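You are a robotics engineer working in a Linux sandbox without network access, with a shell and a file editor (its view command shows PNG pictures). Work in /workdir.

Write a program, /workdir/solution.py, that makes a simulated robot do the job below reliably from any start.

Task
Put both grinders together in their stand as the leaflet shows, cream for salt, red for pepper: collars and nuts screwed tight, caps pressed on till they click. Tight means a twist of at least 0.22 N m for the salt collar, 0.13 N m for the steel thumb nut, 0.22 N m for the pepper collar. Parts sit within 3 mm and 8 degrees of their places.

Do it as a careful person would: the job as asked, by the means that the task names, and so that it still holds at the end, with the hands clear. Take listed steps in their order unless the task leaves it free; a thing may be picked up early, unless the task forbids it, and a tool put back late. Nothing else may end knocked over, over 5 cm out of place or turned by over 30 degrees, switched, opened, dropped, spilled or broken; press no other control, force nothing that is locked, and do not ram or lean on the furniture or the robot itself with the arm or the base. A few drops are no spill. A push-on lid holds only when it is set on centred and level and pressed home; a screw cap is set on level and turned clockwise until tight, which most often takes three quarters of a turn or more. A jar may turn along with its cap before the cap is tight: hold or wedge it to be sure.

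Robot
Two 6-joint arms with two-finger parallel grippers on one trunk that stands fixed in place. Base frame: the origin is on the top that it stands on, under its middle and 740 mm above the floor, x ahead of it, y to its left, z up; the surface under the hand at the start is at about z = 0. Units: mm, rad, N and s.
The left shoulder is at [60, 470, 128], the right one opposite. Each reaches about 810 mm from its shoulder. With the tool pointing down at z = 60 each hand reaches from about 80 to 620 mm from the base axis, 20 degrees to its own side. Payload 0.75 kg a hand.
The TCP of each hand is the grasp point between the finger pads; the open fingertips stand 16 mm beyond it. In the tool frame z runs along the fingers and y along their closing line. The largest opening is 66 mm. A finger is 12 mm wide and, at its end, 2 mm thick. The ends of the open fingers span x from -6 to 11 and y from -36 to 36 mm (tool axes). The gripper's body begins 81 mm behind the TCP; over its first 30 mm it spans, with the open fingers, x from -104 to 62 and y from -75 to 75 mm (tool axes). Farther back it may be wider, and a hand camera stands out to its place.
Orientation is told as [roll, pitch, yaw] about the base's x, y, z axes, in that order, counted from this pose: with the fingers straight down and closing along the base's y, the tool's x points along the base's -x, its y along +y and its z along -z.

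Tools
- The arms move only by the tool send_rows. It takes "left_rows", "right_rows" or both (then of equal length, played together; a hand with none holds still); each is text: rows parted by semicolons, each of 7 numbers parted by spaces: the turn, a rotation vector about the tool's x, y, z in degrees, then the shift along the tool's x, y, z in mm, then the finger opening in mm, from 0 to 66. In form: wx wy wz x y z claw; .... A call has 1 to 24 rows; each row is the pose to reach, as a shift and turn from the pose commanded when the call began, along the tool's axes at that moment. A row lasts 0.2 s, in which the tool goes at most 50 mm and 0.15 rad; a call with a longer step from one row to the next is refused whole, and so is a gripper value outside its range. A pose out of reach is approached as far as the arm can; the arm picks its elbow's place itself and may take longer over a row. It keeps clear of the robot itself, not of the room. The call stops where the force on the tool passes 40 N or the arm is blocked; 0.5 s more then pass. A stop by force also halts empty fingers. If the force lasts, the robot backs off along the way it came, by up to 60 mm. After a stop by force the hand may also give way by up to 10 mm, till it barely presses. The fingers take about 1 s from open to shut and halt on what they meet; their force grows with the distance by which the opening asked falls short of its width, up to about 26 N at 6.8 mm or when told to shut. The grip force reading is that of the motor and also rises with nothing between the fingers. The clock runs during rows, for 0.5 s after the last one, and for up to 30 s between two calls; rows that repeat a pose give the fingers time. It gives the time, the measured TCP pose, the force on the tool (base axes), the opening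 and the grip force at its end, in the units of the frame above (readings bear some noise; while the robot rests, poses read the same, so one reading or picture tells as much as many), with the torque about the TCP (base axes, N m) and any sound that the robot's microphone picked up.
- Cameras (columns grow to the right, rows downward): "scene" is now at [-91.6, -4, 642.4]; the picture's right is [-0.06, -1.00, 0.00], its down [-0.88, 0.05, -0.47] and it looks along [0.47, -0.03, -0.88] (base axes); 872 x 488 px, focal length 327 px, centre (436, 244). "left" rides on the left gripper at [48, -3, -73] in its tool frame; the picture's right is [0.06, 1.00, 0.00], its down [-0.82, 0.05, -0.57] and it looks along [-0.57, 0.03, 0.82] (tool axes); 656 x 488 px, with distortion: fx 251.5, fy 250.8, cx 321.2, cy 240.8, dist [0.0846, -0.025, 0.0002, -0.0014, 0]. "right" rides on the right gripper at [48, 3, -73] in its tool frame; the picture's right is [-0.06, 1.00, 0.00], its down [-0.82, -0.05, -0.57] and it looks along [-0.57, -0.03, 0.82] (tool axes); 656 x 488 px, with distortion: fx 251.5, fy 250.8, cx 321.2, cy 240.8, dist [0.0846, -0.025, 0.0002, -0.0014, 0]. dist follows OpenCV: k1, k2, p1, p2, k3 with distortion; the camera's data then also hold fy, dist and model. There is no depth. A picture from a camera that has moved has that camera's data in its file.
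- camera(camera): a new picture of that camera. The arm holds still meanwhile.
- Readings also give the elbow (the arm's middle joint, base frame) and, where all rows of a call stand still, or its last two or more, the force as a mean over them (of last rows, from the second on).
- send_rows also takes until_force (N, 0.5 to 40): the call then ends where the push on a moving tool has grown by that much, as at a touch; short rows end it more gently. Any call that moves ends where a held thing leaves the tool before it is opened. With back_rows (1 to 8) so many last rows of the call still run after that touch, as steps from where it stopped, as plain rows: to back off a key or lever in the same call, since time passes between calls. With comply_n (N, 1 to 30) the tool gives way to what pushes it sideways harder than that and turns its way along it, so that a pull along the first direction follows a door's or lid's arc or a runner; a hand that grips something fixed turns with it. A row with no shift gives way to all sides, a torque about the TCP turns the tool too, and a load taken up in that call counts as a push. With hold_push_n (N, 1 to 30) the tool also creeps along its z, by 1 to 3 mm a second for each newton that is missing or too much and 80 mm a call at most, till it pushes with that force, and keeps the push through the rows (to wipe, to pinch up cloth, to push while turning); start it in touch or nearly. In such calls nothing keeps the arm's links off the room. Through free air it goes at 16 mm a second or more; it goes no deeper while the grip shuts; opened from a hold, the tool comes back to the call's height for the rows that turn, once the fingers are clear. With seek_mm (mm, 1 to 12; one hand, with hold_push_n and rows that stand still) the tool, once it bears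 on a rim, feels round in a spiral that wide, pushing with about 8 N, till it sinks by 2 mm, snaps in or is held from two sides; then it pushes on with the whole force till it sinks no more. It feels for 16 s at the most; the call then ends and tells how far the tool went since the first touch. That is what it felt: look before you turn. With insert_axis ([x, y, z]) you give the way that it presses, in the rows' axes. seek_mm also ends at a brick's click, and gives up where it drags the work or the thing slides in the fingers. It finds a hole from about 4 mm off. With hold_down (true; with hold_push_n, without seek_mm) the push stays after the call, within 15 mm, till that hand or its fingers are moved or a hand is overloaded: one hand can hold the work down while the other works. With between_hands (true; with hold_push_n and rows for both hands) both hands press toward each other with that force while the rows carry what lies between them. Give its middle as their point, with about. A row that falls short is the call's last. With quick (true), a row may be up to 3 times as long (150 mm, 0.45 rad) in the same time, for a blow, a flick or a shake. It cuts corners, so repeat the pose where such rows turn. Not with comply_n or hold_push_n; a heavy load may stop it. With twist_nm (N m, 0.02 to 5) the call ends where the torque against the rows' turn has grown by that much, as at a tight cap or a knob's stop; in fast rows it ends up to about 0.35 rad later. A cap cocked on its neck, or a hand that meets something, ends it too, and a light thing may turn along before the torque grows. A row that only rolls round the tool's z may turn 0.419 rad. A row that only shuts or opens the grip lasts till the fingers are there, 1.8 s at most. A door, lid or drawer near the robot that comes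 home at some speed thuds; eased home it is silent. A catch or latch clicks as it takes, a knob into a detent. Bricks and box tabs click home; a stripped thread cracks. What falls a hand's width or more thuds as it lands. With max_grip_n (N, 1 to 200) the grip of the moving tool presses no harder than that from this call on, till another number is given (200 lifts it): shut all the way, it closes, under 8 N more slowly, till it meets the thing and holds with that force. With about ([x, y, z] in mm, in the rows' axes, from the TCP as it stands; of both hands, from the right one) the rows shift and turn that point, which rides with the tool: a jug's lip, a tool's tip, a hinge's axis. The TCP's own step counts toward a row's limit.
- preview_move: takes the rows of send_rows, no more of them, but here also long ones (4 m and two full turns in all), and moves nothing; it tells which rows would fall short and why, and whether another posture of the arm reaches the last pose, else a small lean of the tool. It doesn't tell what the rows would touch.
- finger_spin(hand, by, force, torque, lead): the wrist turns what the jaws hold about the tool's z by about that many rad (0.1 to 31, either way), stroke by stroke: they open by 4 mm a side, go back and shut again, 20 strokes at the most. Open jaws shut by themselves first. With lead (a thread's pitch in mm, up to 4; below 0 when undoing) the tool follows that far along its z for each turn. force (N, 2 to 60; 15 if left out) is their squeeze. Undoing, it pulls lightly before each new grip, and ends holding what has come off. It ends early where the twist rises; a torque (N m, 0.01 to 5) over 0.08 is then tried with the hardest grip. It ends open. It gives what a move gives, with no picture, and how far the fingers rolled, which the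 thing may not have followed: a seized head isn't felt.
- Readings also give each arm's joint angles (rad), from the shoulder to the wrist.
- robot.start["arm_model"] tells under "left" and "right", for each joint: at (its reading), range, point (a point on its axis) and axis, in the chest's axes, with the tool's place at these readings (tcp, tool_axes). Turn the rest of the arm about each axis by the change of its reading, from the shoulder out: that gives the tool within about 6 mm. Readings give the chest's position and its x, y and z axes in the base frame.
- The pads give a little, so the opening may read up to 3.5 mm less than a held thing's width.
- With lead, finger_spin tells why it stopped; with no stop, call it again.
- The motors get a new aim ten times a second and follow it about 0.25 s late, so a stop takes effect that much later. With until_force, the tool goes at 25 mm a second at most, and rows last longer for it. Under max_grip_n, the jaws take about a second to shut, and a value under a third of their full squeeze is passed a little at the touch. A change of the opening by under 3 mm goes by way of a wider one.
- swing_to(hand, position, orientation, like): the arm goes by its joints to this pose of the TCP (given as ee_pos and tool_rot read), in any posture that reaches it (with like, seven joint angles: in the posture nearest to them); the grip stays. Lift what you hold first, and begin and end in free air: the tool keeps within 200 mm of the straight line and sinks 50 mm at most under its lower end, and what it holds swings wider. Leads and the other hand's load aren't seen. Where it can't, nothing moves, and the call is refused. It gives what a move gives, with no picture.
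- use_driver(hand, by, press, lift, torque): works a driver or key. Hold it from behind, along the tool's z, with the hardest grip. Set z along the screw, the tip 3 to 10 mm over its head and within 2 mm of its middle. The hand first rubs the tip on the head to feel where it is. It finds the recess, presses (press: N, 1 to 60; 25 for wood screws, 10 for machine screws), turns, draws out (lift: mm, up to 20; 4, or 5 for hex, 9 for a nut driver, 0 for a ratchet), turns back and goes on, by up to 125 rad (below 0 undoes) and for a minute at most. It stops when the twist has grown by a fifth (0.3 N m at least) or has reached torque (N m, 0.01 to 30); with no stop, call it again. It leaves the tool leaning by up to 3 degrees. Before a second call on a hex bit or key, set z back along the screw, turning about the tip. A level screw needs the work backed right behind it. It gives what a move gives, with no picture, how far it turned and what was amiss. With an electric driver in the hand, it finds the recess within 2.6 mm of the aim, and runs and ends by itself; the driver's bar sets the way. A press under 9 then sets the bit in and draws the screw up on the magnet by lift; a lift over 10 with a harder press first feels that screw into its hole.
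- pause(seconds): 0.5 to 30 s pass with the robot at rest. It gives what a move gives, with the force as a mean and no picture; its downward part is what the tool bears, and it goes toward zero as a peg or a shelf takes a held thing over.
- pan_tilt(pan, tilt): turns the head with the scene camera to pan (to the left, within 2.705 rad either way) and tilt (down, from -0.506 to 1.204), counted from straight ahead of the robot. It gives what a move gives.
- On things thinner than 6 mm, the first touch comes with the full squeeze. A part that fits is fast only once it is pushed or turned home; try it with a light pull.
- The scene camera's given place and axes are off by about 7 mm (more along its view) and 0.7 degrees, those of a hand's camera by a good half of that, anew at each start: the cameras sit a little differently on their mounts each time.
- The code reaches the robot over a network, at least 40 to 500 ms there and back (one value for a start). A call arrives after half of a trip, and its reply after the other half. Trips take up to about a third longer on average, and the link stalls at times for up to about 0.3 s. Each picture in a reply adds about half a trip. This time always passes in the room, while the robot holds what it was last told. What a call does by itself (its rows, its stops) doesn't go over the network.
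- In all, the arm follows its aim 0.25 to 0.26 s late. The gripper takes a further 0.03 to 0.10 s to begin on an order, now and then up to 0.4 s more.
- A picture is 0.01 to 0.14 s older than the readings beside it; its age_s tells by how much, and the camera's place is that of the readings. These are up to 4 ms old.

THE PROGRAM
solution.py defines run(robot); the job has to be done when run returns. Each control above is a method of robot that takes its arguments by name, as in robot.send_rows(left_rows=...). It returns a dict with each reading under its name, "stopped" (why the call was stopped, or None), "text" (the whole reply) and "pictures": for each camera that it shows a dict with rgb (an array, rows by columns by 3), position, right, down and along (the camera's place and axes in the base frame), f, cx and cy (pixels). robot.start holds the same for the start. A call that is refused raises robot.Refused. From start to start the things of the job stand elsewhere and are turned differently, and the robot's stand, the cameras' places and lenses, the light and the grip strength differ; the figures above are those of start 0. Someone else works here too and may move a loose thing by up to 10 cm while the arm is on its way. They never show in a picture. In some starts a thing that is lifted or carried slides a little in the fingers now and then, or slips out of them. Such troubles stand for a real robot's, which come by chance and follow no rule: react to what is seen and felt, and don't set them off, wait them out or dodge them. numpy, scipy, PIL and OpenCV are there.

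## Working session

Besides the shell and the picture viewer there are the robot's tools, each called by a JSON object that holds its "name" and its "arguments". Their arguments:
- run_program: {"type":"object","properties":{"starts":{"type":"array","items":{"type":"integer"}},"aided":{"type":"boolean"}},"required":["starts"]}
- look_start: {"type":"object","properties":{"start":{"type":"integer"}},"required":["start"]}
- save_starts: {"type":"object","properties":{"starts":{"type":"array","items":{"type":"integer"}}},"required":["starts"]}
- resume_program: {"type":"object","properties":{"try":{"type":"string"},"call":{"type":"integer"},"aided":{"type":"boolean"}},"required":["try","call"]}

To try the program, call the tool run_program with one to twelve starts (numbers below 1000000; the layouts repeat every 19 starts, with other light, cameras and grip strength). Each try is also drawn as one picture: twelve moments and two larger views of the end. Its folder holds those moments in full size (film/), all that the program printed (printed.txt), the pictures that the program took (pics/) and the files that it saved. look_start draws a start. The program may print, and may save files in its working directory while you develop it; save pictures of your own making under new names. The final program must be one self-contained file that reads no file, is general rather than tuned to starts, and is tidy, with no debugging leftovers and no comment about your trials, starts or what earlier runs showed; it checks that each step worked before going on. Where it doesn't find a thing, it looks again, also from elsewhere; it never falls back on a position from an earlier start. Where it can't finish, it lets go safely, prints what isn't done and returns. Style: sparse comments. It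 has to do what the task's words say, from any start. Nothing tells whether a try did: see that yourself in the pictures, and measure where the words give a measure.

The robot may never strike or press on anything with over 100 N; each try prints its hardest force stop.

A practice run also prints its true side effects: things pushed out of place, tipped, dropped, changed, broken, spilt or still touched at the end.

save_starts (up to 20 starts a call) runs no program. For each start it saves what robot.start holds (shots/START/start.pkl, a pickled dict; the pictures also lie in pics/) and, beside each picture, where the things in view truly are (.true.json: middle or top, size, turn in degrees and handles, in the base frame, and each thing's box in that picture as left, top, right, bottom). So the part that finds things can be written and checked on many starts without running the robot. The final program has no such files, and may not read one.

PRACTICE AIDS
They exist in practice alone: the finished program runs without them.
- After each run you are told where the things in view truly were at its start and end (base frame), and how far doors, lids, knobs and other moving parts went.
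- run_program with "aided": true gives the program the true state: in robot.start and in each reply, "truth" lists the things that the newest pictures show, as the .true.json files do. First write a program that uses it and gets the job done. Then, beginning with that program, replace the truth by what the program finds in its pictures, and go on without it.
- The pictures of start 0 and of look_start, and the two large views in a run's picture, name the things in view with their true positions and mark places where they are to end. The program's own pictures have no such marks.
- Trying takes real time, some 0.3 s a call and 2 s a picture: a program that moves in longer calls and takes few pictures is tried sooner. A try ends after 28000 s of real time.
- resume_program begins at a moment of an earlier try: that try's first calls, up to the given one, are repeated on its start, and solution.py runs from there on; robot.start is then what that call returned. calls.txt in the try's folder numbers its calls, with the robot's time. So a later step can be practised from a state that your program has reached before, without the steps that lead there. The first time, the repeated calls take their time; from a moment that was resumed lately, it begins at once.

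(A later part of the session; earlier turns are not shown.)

```bash
cd /workdir && ls && ls dev src runs | head -120 && wc -l src/*.py && cat src/a_vision.py
```

```text
__pycache__
dev
pics
runs
shots
solution.py
src
src_v1
start0
dev:
ba.py
ba2.py
build.sh
e1.py
e2.py
e3.py
fing.py
fing2.py
fric.py
geo.py
kin.py
kin2.py
lib0.py
poses0.pkl
poses1.pkl
poses2.pkl
res.sh
resume.txt
sheet.py
sn.py
sp.py
sp2.py
sp3.py
stiff.py
tail.py
tr.py
tv.py
v0.py
x1.py
x2.py
x3.py
x4.py
x5.py
x6.py

runs:
002_start1
003_start2
004_start9
005_start1
005_start17
005_start9
006_start9
007_start1
007_start17
007_start9
008_start12
008_start2
008_start5
008_start9
009_start5
010_start5
011_start5
012_start5
013_start5
014_start5
015_start5
016_start1
016_start12
016_start17
016_start2
016_start5
016_start9

src:
a_vision.py
b_arm.py
c_job.py
  381 src/a_vision.py
  259 src/b_arm.py
  497 src/c_job.py
 1137 total
"""Assembles the salt and the pepper grinder in their stand, in the leaflet's order.

Every part is a body of revolution, so it is found and measured by fitting its outline to the
hand cameras' pictures. The same fits calibrate the arms, whose readings are some degrees off.
Units: mm, rad, N. Poses are 4 x 4 matrices in the base frame.
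"""
import cv2
import numpy as np
from scipy.optimize import linear_sum_assignment
from scipy.spatial.transform import Rotation

cv2.setNumThreads(1)
X, Y, Z = np.eye(3)
DOWN = np.diag([-1., 1, -1])
norm = np.linalg.norm

# Edge circles (radius, height) and solid tubes (inner radius, outer radius, bottom, top).
SHAPES = {
    'well': ([(32.9, 12), (32.8, 29.5), (26.9, 28), (26.9, 12.3)], [(27, 32.8, 12, 29.5)]),
    'jar': ([(26, .8), (26, 59.5), (16.8, 77.8)], [(0, 26, 0, 59.5), (0, 16.8, 59.5, 78)]),
    'seal': ([(24.4, 3.5), (18.1, 3.3)], [(18.1, 24.4, 0, 3.5)]),
    'collar': ([(25.3, 0), (25.4, 16.2), (20.5, 20.5), (16.3, 20.3), (2.7, 58)],
               [(0, 25.35, 0, 16.2), (16.3, 20.5, 16.2, 20.4), (0, 2.85, 16.2, 60)]),
    'spring': ([(5.6, 1), (5.6, 9), (4.1, 9.5)], [(4.1, 5.7, 0, 9.6)]),
    'ring': ([(14.9, 0), (15, 12.6), (9.1, 12.2)], [(9.1, 15, 0, 12.6)]),
    'cone': ([(8.6, 13.4), (3.8, 13.2)], [(3.8, 8.6, 7, 13.4)]),
    'head': ([(25.35, 0), (24.7, 30.4), (16.3, 34), (14.2, 34), (3.2, 29.8)],
             [(3.2, 25.35, 0, 30), (14.2, 16.3, 30, 34)]),
    'washer': ([(8.9, 3.8), (3.7, 3.8)], [(3.7, 8.9, 0, 3.9)]),
    'nut': ([(10.5, .5), (10.4, 10.1), (3.15, 10.2)], [(3.15, 10.3, 0, 10.2)]),
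    'cap': ([(20.4, 0), (20.5, 19.7)], [(0, 20.5, 0, 19.7), (0, 18.7, 19.7, 22.3)]),
}
# Hues as log(red / green), log(blue / green), and how far they may stray.
HUES = {'cream': (.08, -.17, .3), 'red': (1., -.15, .5), 'orange': (.8, -.8, .45), 'grey': (.02, 0, .3),
        'wood': (.42, -.4, .33), 'salt': (.2, -.07, .3), 'pepper': (.08, -.1, .35)}

# Given place and axes of each hand's camera in its tool frame.
MOUNTS = {'left': ([48, -3, -73], [[.058, -.8167, -.5742], [.9983, .0475, .0334], [0, -.5751, .8181]]),
          'right': ([48, 3, -72.3], [[-.0608, -.8166, -.574], [.9981, -.0498, -.0349], [0, -.575, .8181]])}
# Corners of a finger in the tool frame, y counted from half the opening; the first two are its tip.
FINGER = np.array([[8.16, .23, 17.52], [-1.79, -.14, 16.47], [-24.4, 6.24, -44.53], [-26, 8, -56], [0, 60, -70],
                   [28, 60, -42], [28, 22, -42], [17.95, 24.97, -34.6]])
TIP = 17.


def turn(vector):
    return cv2.Rodrigues(np.asarray(vector, float))[0]


def turn_of(R):
    return Rotation.from_matrix(R).as_rotvec()


def onto(a, b):
    """The shortest turn from one direction to another."""
    normal = np.cross(a, b)
    return turn(normal * np.arctan2(norm(normal), a @ b) / max(norm(normal), 1e-9))


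def pose(position=(0, 0, 0), R=np.eye(3)):
    T = np.eye(4)
    T[:3, :3], T[:3, 3] = R, position
    return T


def inverse(T):
    return pose(-T[:3, :3].T @ T[:3, 3], T[:3, :3].T)


def apply(T, points):
    return points @ T[:3, :3].T + T[:3, 3]


def gap(T, origin):
    """Shift and turn, in base axes, that lead from origin to T."""
    return np.r_[T[:3, 3] - origin[:3, 3], turn_of(T[:3, :3] @ origin[:3, :3].T)]


def moved(T, step):
    return pose(T[:3, 3] + step[:3], turn(step[3:]) @ T[:3, :3])


def shifted(T, shift):
    return pose(T[:3, 3] + shift, T[:3, :3])


def grid(*axes):
    return np.stack(np.meshgrid(*axes, indexing='ij'), -1).reshape(-1, len(axes)).astype(float)


def span(reach, step):
    n = int(round(reach / step))
    return np.arange(-n, n + 1) * step


class Body:
    """A part: the middle of its foot and its axis."""

    def __init__(self, kind, hue, at=(0, 0, 0), axis=Z):
        self.kind, self.hue, self.at, self.axis = kind, hue, np.array(at, float), np.array(axis, float)
        self.circles, self.tubes = SHAPES[kind]
        self.radius = max(tube[1] for tube in self.tubes)
        self.height = max(tube[3] for tube in self.tubes)

    def copy(self, at=None, axis=None):
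        return Body(self.kind, self.hue, self.at if at is None else at, self.axis if axis is None else axis)

    def carried(self, T):
        return self.copy(apply(T, self.at), T[:3, :3] @ self.axis)

    def point(self, height):
        return self.at + height * self.axis

    def spokes(self, angles):
        u = np.cross(self.axis, X if abs(self.axis[0]) < .9 else Y)
        u /= norm(u)
        return np.outer(np.cos(angles), u) + np.outer(np.sin(angles), np.cross(self.axis, u))


def hidden(points, eye, bodies):
    """Which points a body screens from the eye."""
    out = np.zeros(len(points), bool)
    rays = eye - points
    for body in bodies:
        rel = points - body.at
        z, dz = rel @ body.axis, rays @ body.axis
        dz = np.where(abs(dz) < 1e-6, 1e-6, dz)
        r, dr = rel - np.outer(z, body.axis), rays - np.outer(dz, body.axis)
        a, b, c = (dr * dr).sum(1) + 1e-9, (r * dr).sum(1), (r * r).sum(1)
        for inner, outer, bottom, top in body.tubes:
            ta, tb = (bottom + .4 - z) / dz, (top - .4 - z) / dz
            t0, t1 = np.maximum(np.minimum(ta, tb), 0), np.minimum(np.maximum(ta, tb), 1)
            near, first, last = ((a * t + 2 * b) * t + c for t in (np.clip(-b / a, t0, t1), t0, t1))
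            out |= (t1 > t0) & (near < (outer - .4) ** 2) & (np.maximum(first, last) > (inner and inner + .4) ** 2)
    return out


class View:
    """A picture with the pose of its camera."""

    def __init__(self, picture):
        self.given = pose(picture['position'],
                          Rotation.from_matrix(np.c_[picture['right'], picture['down'], picture['along']]).as_matrix())
        self.T = self.given
        self.focal = np.array([picture['f'], picture.get('fy', picture['f'])])
        self.centre = np.array([picture['cx'], picture['cy']])
        self.lens = picture.get('dist', np.zeros(5))[:4]
        self.image = cv2.GaussianBlur(picture['rgb'], (0, 0), .6)
        self.mask = np.ones(self.image.shape[:2], np.uint8)
        self.mask[5:-5, 5:-5] = 0
        soft = cv2.GaussianBlur(picture['rgb'].astype(np.float32), (0, 0), 1.1)
        gx, gy = cv2.Sobel(soft, -1, 1, 0, scale=1 / 8), cv2.Sobel(soft, -1, 0, 1, scale=1 / 8)
        xx, yy, xy = (gx * gx).sum(2), (gy * gy).sum(2), (gx * gy).sum(2)
        self.grain = max(float(np.sqrt(np.median(xx + yy))), .6)
        # Direction of the edges as a doubled angle, its length saturating with contrast.
        self.flow = (np.dstack([xx - yy, 2 * xy]) / (xx + yy + (4 * self.grain) ** 2)[..., None] * 127 + 128).astype(np.uint8)

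    @property
    def eye(self):
        return self.T[:3, 3]

    def pixels(self, local):
        z = np.maximum(local[..., 2], 1)
        x, y = local[..., 0] / z, local[..., 1] / z
        k1, k2, p1, p2 = self.lens
        rr = np.minimum(x * x + y * y, 2.8)
        bulge = 1 + rr * (k1 + rr * k2)
        return np.stack([x * bulge + 2 * p1 * x * y + p2 * (rr + 2 * x * x),
                         y * bulge + 2 * p2 * x * y + p1 * (rr + 2 * y * y)], -1) * self.focal + self.centre

    def project(self, points):
        return self.pixels((points - self.eye) @ self.T[:3, :3])

    def shows(self, uv):
        uv = np.clip(uv, 0, np.array(self.mask.shape[::-1]) - 1).astype(int)
        return self.mask[uv[..., 1], uv[..., 0]] == 0

    def sample(self, uv, image=None):
        """Values at a two-dimensional array of pixels."""
        image = self.image if image is None else image
        return cv2.remap(image, uv.astype(np.float32), None, cv2.INTER_LINEAR, borderMode=cv2.BORDER_REPLICATE).astype(np.float32)

    def mask_fingers(self, mount, opening):
        cover = np.zeros_like(self.mask)
        for side in (-1, 1):
            corners = (FINGER + Y * opening / 2) * [1, side, 1]
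            rim = np.concatenate([np.linspace(a, b, 8) for a, b in zip(corners, np.roll(corners, -1, 0))])
            cv2.fillPoly(cover, [self.pixels(apply(inverse(mount), rim)).round().astype(np.int32)], 1)
        self.mask |= cv2.dilate(cover, np.ones((7, 7), np.uint8))
        self.mask[380:] = 1

    def outline(self, bodies, others=(), pitch=3., clip=True):
        """Visible edge points of the bodies and the edges' directions there."""
        points, tangents = [], []
        for body in bodies:
            sight = self.eye - body.point(body.height / 2)
            density = self.focal[0] / norm(sight) / pitch
            for radius, height in body.circles:
                n = int(np.clip(2 * np.pi * radius * density, 8, 240 / pitch))
                spokes = body.spokes(np.arange(n) * 2 * np.pi / n)
                points.append(body.point(height) + radius * spokes)
                tangents.append(np.cross(body.axis, spokes))
            aside = sight - (sight @ body.axis) * body.axis
            far = norm(aside)
            for _, radius, bottom, top in body.tubes:
                n = min(int((top - bottom - 2) * density * far / norm(sight)), 20)
                if far > 1.3 * radius and n > 1:
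                    for side in (-1, 1):
                        spoke = turn(body.axis * side * np.arccos(radius / far)) @ aside / far
                        points.append(body.at + radius * spoke + np.outer(np.linspace(bottom + 1, top - 1, n), body.axis))
                        tangents.append(np.tile(body.axis, (n, 1)))
        points, tangents = np.concatenate(points), np.concatenate(tangents)
        keep = ~hidden(points, self.eye, [*bodies, *others])
        if clip:
            keep &= self.shows(self.project(points))
        return points[keep], tangents[keep]

    def normals(self, points, tangents):
        uv = self.project(points)
        along = self.project(points + .05 * tangents) - uv
        along /= norm(along, axis=1)[:, None] + 1e-9
        return uv, along, along[:, ::-1] * [1, -1]

    def agreement(self, points, tangents, shifts):
        """For each shift of the points: how well the picture's edges follow them, and how many show."""
        if not len(points):
            return np.zeros((2, len(shifts)))
        nx, ny = self.normals(points, tangents)[2].T
        R = self.T[:3, :3]
        uv = self.pixels(((points - self.eye) @ R).astype(np.float32) + (shifts @ R).astype(np.float32)[:, None])
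        flow, seen = (self.sample(uv, self.flow) - 127.5) / 127, self.shows(uv)
        return np.array([((flow[..., 0] * (nx * nx - ny * ny) + flow[..., 1] * 2 * nx * ny) * seen).sum(1), seen.sum(1)])

    def edges(self, points, tangents, reach):
        """Pixels from each point to the edge beside it, that edge's weight, and pixels per mm."""
        uv, along, across = self.normals(points, tangents)
        steps = np.arange(-reach - 1.5, reach + 1.6, .5)
        line = uv[:, None] + steps[:, None] * across[:, None]
        profile = sum(self.sample(line + k * along[:, None]) for k in (-1.2, 0, 1.2)) / 3
        slope, steps = norm(profile[:, 4:] - profile[:, :-4], axis=2) / 2, steps[2:-2]
        peaks = (slope[:, 1:-1] >= slope[:, :-2]) & (slope[:, 1:-1] > slope[:, 2:])
        k = np.argmax(peaks * np.sqrt(slope[:, 1:-1]) * np.exp(-(steps[1:-1] / reach) ** 2), 1) + 1
        a, b, c = (slope[np.arange(len(k)), k + i] for i in (-1, 0, 1))
        offset = steps[k] + np.clip(.25 * (a - c) / np.minimum(a - 2 * b + c, -1e-6), -.5, .5)
        rate = np.stack([((self.project(points + .05 * e) - uv) * across).sum(1) / .05 for e in (X, Y, Z)], 1)
        return offset, np.clip(b / self.grain / 6 - .2, 0, 1) * peaks.any(1), rate

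    def colour(self, body):
        """Median colour of the body's widest upper face, or None where it is out of sight."""
        inner, outer, _, top = max(body.tubes, key=lambda tube: tube[1])
        inner = max([inner] + [tube[1] for tube in body.tubes if tube[3] > top and tube[1] < outer - 3])
        spokes = body.spokes(np.arange(24) * np.pi / 12)
        uv = self.project(body.point(top) + (inner + outer) / 2 * spokes)
        uv = uv[self.shows(uv)]
        return np.median(self.sample(uv[None])[0], 0) + 4 if len(uv) > 3 else None


def off_colour(views, body):
    """0 where the body shows its own hue, growing with the difference."""
    colours = [c for c in (view.colour(body) for view in views) if c is not None]
    if not colours:
        return 1.
    r, g, b = np.median(colours, 0)
    red, blue, slack = HUES[body.hue]
    return max(np.hypot(np.log(r / g) - red, np.log(b / g) - blue) / slack - 1, 0)


def match(views, bodies, shifts, others=(), pitch=4.):
    """Score, up to 1, of the bodies at each of these shifts."""
    total = sum(view.agreement(*view.outline(bodies, others, pitch, clip=False), shifts) for view in views)
    return total[0] / (np.maximum(total[1], .6 * total[1].max()) + 8)


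def fit(views, bodies, spread, lean=1e-4, others=(), reaches=(3, 2, 2, 1.5, 1.5), start=np.zeros(3)):
    """Moves the bodies as one onto the pictures' edges, starting from the shift `start`.

    spread (mm, three values or a covariance) and lean (rad) tell how far they may be off.
    Returns the new bodies, the share of their outline that was found, and the information on the shift.
    """
    prior = np.eye(6) / lean ** 2
    prior[:3, :3] = np.linalg.inv(spread) if np.ndim(spread) == 2 else np.diag(1. / np.square(spread))
    pivot = bodies[0].point(bodies[0].height / 2)
    state, found, H = np.r_[start, 0, 0, 0.], 0., np.zeros((6, 6))

    def placed():
        T = moved(pose(pivot), state) @ pose(-pivot)
        return [body.carried(T) for body in bodies]

    for reach in reaches:
        rows = []
        for view in views:
            points, tangents = view.outline(placed(), others)
            if len(points):
                offset, weight, rate = view.edges(points, tangents, reach)
                rows.append(np.c_[offset, weight, rate, np.cross(points - pivot - state[:3], rate)])
        if not rows:
            return bodies, 0., H[:3, :3]
        rows = np.concatenate(rows)
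        offset, weight, A, step = rows[:, 0], rows[:, 1], rows[:, 2:], np.zeros(6)
        for _ in range(3):
            w = weight / (1 + ((offset - A @ step) / (reach / 3)) ** 2)
            H = A.T @ (A * w[:, None])
            step = np.linalg.solve(H + prior, A.T @ (w * offset) - prior @ state)
        state = state + step
        found = (weight * np.exp(-.5 * ((offset - A @ step) / .7) ** 2)).sum() / (len(rows) + 6)
    return placed(), found, H[:3, :3]


def sight(views, body, reach, depth=0., others=()):
    """Looks for the body within reach of where it is thought to be; returns it, its score and information."""
    step = float(np.clip(reach / 10, 1, 2))
    shifts = grid(span(reach, step), span(reach, step), [-depth, 0, depth] if depth > 3 else [0])
    start = shifts[np.argmax(match(views, [body], shifts, others))]
    (body,), score, information = fit(views, [body], (reach, reach, max(depth, .2)), others=others, start=start)
    return body, score - off_colour(views, body), information


def search(views, body, low, high, levels, others=(), count=4):
    """The likeliest places of the body within a rectangle, best first, as (score, body)."""
    step = 1.5 if body.radius < 12 else 2.5
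    shifts = grid(span(21, step), span(21, step), [0])
    peaks = []
    for at in grid(*(np.arange(a + 20, b + 20, 42) for a, b in zip(low, high)), levels):
        near = [view for view in views if view.shows(view.project(at + grid([-20, 20], [-20, 20], [0]))).any()]
        if near:
            scores = match(near, [body.copy(at)], shifts, pitch=5)
            peak = body.copy(at + shifts[scores.argmax()])
            if all(norm((peak.at - other.at)[:2]) > .8 * (body.radius + other.radius) for other in others):
                peaks.append((scores.max() - off_colour(near, peak), peak))
    found = []
    for _, peak in sorted(peaks, key=lambda item: -item[0]):
        if all(norm((peak.at - other.at)[:2]) > body.radius for _, other in found):
            (peak,), score, _ = fit(views, [peak], (3, 3, 8), others=others)
            found.append((score - off_colour(views, peak), peak))
            if len(found) == count:
                break
    return sorted(found, key=lambda item: -item[0])


def find_mount(view, mount, opening):
    """The camera's true pose in the tool frame, from the edges of the fingers in its picture."""
    points, tangents, dark = [], [], []
    for side in (-1, 1):
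        corners = (FINGER + Y * opening / 2) * [1, side, 1]
        for a, b, shares in ((0, 1, np.linspace(.2, .8, 8)), (1, 2, np.linspace(.05, .9, 30)), (0, 7, np.linspace(.05, .85, 20))):
            edge = corners[b] - corners[a]
            points += [corners[a] + share * edge for share in shares]
            tangents += [edge / norm(edge)] * len(shares)
            dark += [side if b == 7 else -side] * len(shares)
    points, tangents = np.array(points), np.array(tangents)
    view.T = mount
    light, across = np.log(view.image.sum(2, dtype=np.float32) + 30), 1.5 * view.normals(points, tangents)[2]
    shifts = grid(span(9, .75), span(9, .75), span(10.5, .75))
    uv = view.project(points - shifts[:, None])
    contrast = (view.sample(uv + across, light) - view.sample(uv - across, light)) * dark
    state = np.r_[shifts[np.clip(contrast, -.3, .3).mean(1).argmax()], 0, 0, 0]
    prior = np.diag([1 / 3 ** 2] * 3 + [1 / .004 ** 2] * 3)
    for reach in (3, 2, 2, 1.5, 1.5):
        view.T = moved(mount, state)
        offset, weight, rate = view.edges(points, tangents, reach)
        A = -np.c_[rate, np.cross(points - view.eye, rate)]
        w = 4 * weight / (1 + (4 * offset / reach) ** 2)
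        state = state + np.linalg.solve(A.T @ (A * w[:, None]) + prior, A.T @ (w * offset) - prior @ state)
    return moved(mount, state), np.mean((abs(offset) < .8) & (weight > .3))


def identify(views, bodies, low, high, levels, others=(), least=.3):
    """Searches for several bodies at once, so that each place goes to the one that fits it best."""
    places, table = [], {}
    for i, body in enumerate(bodies):
        for score, found in search(views, body, low, high, levels, others):
            j = next((j for j, place in enumerate(places) if norm((place.at - found.at)[:2]) < .8 * (place.radius + found.radius)), len(places))
            if j == len(places):
                places.append(found)
            if score > table.get((i, j), (least,))[0]:
                table[i, j] = score, found
    gains = np.zeros((len(bodies), len(places)))
    for key, (score, _) in table.items():
        gains[key] = score - least
    chosen = dict(zip(*linear_sum_assignment(gains, maximize=True)))
    return [table.get((i, chosen.get(i)), (0, None)) for i in range(len(bodies))]
```

```bash
cd /workdir && cat src/b_arm.py
```

```text
class Failed(Exception):
    """A step could not be done."""


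def upright(position, yaw=0.):
    return pose(position, turn(Z * yaw) @ DOWN)


def yaw_of(T):
    return float(np.arctan2(-T[1, 0], -T[0, 0]))


class Arm:
    """One arm, moved in true coordinates."""

    JOINTS = [0, 1, 3, 4, 5, 6]
    PLAY = np.array([2, 9, 5, 1.5, 2, 2]) * 1e-3    # a joint trails its command by this much
    SLACK = np.array([3, 4, 1, .7, .7, 5]) * 1e-3     # least move worth turning a joint round for
    GIVE = np.array([2.5, 2.5, 2.5, 10, 10, 0]) * 1e-3   # rad per N m
    # Spread of the errors: joint zeros, bending, tool shift and turn, base shift.
    DOUBT = np.r_[.015, [.03] * 5, .003, .003, .02, .02, [.7] * 3, [.005] * 3, [1.5] * 3]

    def __init__(self, robot, name):
        self.robot, self.name, self.side = robot, name, 1 if name == 'left' else -1
        model, chest = robot.start['arm_model'][name], np.array(robot.start['chest position'])
        self.zero = np.array(model['at'])[self.JOINTS]
        self.limits = np.array(model['range'])[self.JOINTS]
        self.axes = np.array([axis / norm(axis) for axis in np.array(model['axis'])[self.JOINTS]])
        self.points = np.array(model['point'])[self.JOINTS] + chest
        self.rest = pose(model['tcp'] + chest, Rotation.from_matrix(np.array(model['tool_axes']).T).as_matrix())
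        self.given_mount = self.mount = pose(MOUNTS[name][0], Rotation.from_matrix(MOUNTS[name][1]).as_matrix())
        self.error = np.zeros(len(self.DOUBT))
        self.bias = np.zeros(6)
        self.adrift = True
        self.way = np.ones(6)
        self.opening = 66.
        self.held = None
        self.read(robot.start)
        self.command = self.q.copy()

    def chain(self, q):
        """Joint axes, points on them and the tool's pose at these joint angles."""
        T, axes, points = np.eye(4), [], []
        for axis, point, angle in zip(self.axes, self.points, q - self.zero):
            axes.append(T[:3, :3] @ axis)
            points.append(apply(T, point))
            R = turn(axis * angle)
            T = T @ pose(point - R @ point, R)
        return np.array(axes), np.array(points), T @ self.rest

    def jacobian(self, q, at):
        axes, points, _ = self.chain(q)
        return np.r_[np.cross(axes, at - points).T, axes.T]

    def moments(self, q):
        """Rough moment of the arm's weight about each joint, in N m."""
        axes, points, T = self.chain(q)
        masses = np.array([(points[1] + points[2]) / 2, (points[2] + points[4]) / 2, .55 * points[4] + .45 * T[:3, 3]])
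        weights = np.array([[0, 0, 0], [8, 7, 9], [0, 7, 9], [0, 0, 9], [0, 0, 9], [0, 0, 0]]) * 1e-3
        return (np.cross(masses - points[:, None], -Z) * axes[:, None] * weights[..., None]).sum((1, 2))

    def true(self, q):
        """Where the tool truly is when the joints read q."""
        e = self.error
        T = self.chain(q + e[:6] + np.r_[0, e[6:10], 0] * self.moments(q))[2]
        return shifted(T @ pose(e[10:13], turn(e[13:16])), e[16:])

    def joints(self, reading):
        q = self.angles.copy()
        for _ in range(3):
            T = self.chain(q)[2]
            q += np.linalg.solve(self.jacobian(q, T[:3, 3]), gap(reading, T))
        return q

    def solve(self, goal, q, free=np.ones(6, bool), rounds=2):
        """Joint readings for this tool pose; with joints kept still, it leans about the fingertips or the held part's foot."""
        q, weights = q.copy(), np.array([1, 1, 1, 10, 10, 10])
        tips = pose((2, 0, TIP) if self.held is None else self.held.at)
        for _ in range(rounds):
            T = self.true(q) @ tips
            J = self.jacobian(q, T[:3, 3])[:, free]
            q[free] += np.clip(np.linalg.lstsq(J * weights[:, None], gap(goal @ tips, T) * weights, rcond=None)[0], -.5, .5)
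        return q

    def read(self, reply):
        self.angles = np.array(reply[self.name + '_joint angles'])[self.JOINTS]
        R = Rotation.from_euler('xyz', reply[self.name + '_tool_rot']).as_matrix() @ DOWN
        self.q = self.joints(pose(reply[self.name + '_ee_pos'], R))
        self.width = reply[self.name + '_grip_width']
        self.force = np.array(reply[self.name + '_ft_force'])
        self.torque = np.array(reply[self.name + '_torque'])
        return reply

    @property
    def T(self):
        return self.true(self.q)

    def look(self):
        view = View(self.robot.camera(camera=self.name)['pictures'][self.name])
        self.q = view.q = self.joints(view.given @ inverse(self.given_mount))
        view.arm = self
        view.mask_fingers(self.mount, self.width)
        view.T = self.T @ self.mount
        return view

    def lag(self, q, way):
        return self.GIVE * self.moments(q) * [0, 1, 1, 1, 0, 0] - self.PLAY * way + self.bias

    def send(self, commands, **options):
        """Plays joint commands as rows; tells whether they ran to their end."""
        for first in range(0, len(commands), 24):
            origin, rows = inverse(self.chain(self.command)[2]), []
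            for self.command in commands[first:first + 24]:
                step = origin @ self.chain(self.command)[2]
                rows.append(' '.join(f'{v:.4f}' for v in (*np.degrees(turn_of(step[:3, :3])), *step[:3, 3], self.opening)))
            if not self.play(rows, **options):
                return False
        return True

    def play(self, rows, **options):
        stopped = self.read(self.robot.send_rows(**{self.name + '_rows': '; '.join(rows)}, **options))['stopped']
        trace(self, 'send', len(rows), stopped)  # D
        if stopped: note('STOP', stopped[:90], 'F', self.force, 'T', self.torque * 100)  # D
        if self.held is not None and self.width < self.span - 4:
            self.adrift = True
            raise Failed(f'the {self.held.kind} slipped out of the fingers')
        if stopped:
            self.relax()
            if not options:
                raise Failed(f'the {self.name} arm was stopped')
        return not stopped

    def go(self, *goals, step=34., free=None, **options):
        """Moves along straight lines through these poses, leading each joint by its play."""
        T, q, path = self.T, self.q, []
        for goal in goals:
            way = gap(goal, T)
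            n = int(np.ceil(max(norm(way[:3]) / step, norm(way[3:]) / .115, 1e-6)))
            shares = list(np.arange(1, n + 1) / n)
            moving = np.ones(6, bool) if free is None else np.isin(np.arange(6), free)
            if goal is goals[-1]:
                if norm(way[:3]) > 8 * n:
                    shares[-1:] = 1 - .4 / n, 1 - .12 / n, 1
                if free is None:
                    moving[:2] = abs(self.solve(goal, q) - q)[:2] > self.SLACK[:2]
            for share in shares:
                q = self.solve(moved(T, share * way), q, moving)
                path.append(q)
            T = goal
        before = stands = self.q
        command, commands = self.command, []
        rest = np.clip(self.q - self.command - self.lag(self.q, self.way), -.008, .008)
        for q in path:
            onward = (q - stands) * self.way > 0
            turns = abs(q - stands) > np.where(onward, 3e-4, self.SLACK)
            rest *= np.where(turns, onward * np.exp(-abs(q - stands) / .15), 1)
            self.way = np.where(turns, np.sign(q - stands), self.way)
            stands = np.where(turns, q, stands)
            command = np.where(turns, q - self.lag(q, self.way) - rest, command)
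            commands.append(command)
        arrived = self.send(commands, **options)
        note('  go', gap(self.T, goals[-1]) * [1, 1, 1, 57, 57, 57], 'dq', (self.q - stands) * 1e3, 'F', self.force, len(commands))  # D
        if arrived:
            self.bias += .15 * np.clip(self.q - stands, -.008, .008) * (abs(stands - before) > .06)
        return arrived

    def swing(self, goal, lead=1):
        """Goes by the joints, which also tells the exact command again."""
        q = self.solve(goal, self.q, rounds=10)
        self.way = lead * np.sign(q - self.q)
        self.command, self.adrift = q - self.lag(q, self.way), False
        T = self.chain(self.command)[2]
        self.read(self.robot.swing_to(hand=self.name, position=T[:3, 3].tolist(),
                                      orientation=Rotation.from_matrix(T[:3, :3] @ DOWN).as_euler('xyz').tolist()))
        trace(self, 'swing', 0, None)  # D

    def roll(self, angle, step, **options):
        """Turns about the tool's z alone, clockwise from above; tells whether it got there."""
        n = int(np.ceil(abs(angle) / step))
        sense = np.sign(self.axes[5] @ self.rest[:3, 2]) * np.sign(angle)
        self.command, self.way[5] = self.command + np.eye(6)[5] * sense * abs(angle), sense
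        return self.play([f'0 0 {np.degrees(angle) * (i + 1) / n:.3f} 0 0 0 {self.opening:.1f}' for i in range(n)], **options)

    def bear(self, force, idle, rounds=3):
        """Leans on what the tool touches until the force reading has gone from idle to this much more."""
        for _ in range(rounds):
            lacking = np.clip(idle + force - self.force, -14, 14)
            if norm(lacking) < 1.5:
                break
            torques = -self.jacobian(self.q, apply(self.T, Z * TIP))[:3].T @ lacking * 1e-3
            before, self.way = self.way, np.where(abs(torques) > .7, np.sign(torques), self.way)
            step = self.GIVE * torques + .7 * self.PLAY * (self.way - before)
            self.send([self.command + share * step for share in (.5, 1)])
            note('  bear', self.force - idle, 'for', force, apply(self.T, Z * TIP))  # D

    def relax(self):
        """Takes the load off and learns the command again."""
        self.swing(self.T, 0)

    def take(self, part):
        self.held, self.span = part.carried(inverse(self.T)), self.width

    def grip(self, opening, **options):
        self.opening = float(np.clip(opening, 0, 66))
        return self.send([self.command], **options)

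    def reaches(self, *goals):
        origin, rows, q = inverse(self.chain(self.command)[2]), [], self.q
        for goal in goals:
            q = self.solve(goal, q, rounds=8)
            if norm(gap(goal, self.true(q))[:3]) > 1 or (q < self.limits[:, 0] + .03).any() or (q > self.limits[:, 1] - .03).any():
                return False
            step = origin @ self.chain(q)[2]
            rows.append(' '.join(f'{v:.3f}' for v in (*np.degrees(turn_of(step[:3, :3])), *step[:3, 3], self.opening)))
        text = self.robot.preview_move(**{self.name + '_rows': '; '.join(rows)})['text']
        if 'fall short' in text: note('preview', goals[-1][:3, 3], yaw_of(goals[-1]), text[28:200])  # D
        return 'fall short' not in text


def calibrate(arms, views, marks):
    """Fits the arms' errors and the landmarks' places to the views; returns each sighting's arm, mark and miss."""
    n = len(Arm.DOUBT)
    first = np.array([mark.at[:2] for mark in marks]).ravel()
    prior = 1 / np.r_[np.tile(Arm.DOUBT, len(arms)), [12.] * len(first)] ** 2
    for reach, depth in ((36, 14), (8, 3), (3, 1.5), (2, 1)):
        sightings = []
        for view in views:
            for i, mark in enumerate(marks):
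                middle = mark.point(mark.height / 2)
                if norm(middle - view.eye) < 340 and view.shows(view.project(middle)):
                    seen, score, information = sight([view], mark, reach, depth, [m for m in marks if m is not mark])
                    if score > .4:
                        R, ray = view.T[:3, :3], (middle - view.eye) / norm(middle - view.eye)
                        spread = np.linalg.inv(information + 1e-3 * np.eye(3)) + .04 * np.eye(3) + 2 * np.outer(ray, ray)
                        sightings.append((view, i, apply(inverse(view.T), seen.point(mark.height / 2)), R.T @ np.linalg.inv(spread) @ R))
        for scale in (100, 30, 10, 5, 3, 3)[0 if depth > 3 else 2:]:
            state = np.r_[np.concatenate([arm.error for arm in arms]), np.array([mark.at[:2] for mark in marks]).ravel() - first]
            H, b, misses = np.diag(prior), -prior * state, []
            for view, i, local, weight in sightings:
                arm, point, R = view.arm, apply(view.T, local), view.T[:3, :3]
                tool, J, k = view.T @ inverse(arm.mount), arm.jacobian(view.q, point)[:3], arms.index(arm) * n
                A = np.zeros((3, len(prior)))
                A[:, k:k + n] = np.c_[J, J[:, 1:5] * arm.moments(view.q)[1:5], tool[:3, :3],
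                                      np.cross(tool[:3, :3].T, point - tool[:3, 3]).T, np.eye(3)]
                A[:2, len(arms) * n + 2 * i:][:, :2] = -np.eye(2)
                miss, W = marks[i].point(marks[i].height / 2) - point, R @ weight @ R.T
                misses.append(np.sqrt(miss @ W @ miss))
                W = W / (1 + (misses[-1] / scale) ** 2)
                H, b = H + A.T @ W @ A, b + A.T @ W @ miss
            step = np.linalg.solve(H, b)
            for k, arm in enumerate(arms):
                arm.error = arm.error + step[k * n:k * n + n]
            for mark, shift in zip(marks, step[len(arms) * n:].reshape(-1, 2)):
                mark.at[:2] += shift
            for view in views:
                view.T = view.arm.true(view.q) @ view.arm.mount
    return [(view.arm, marks[i], miss) for (view, i, _, _), miss in zip(sightings, misses)]
```

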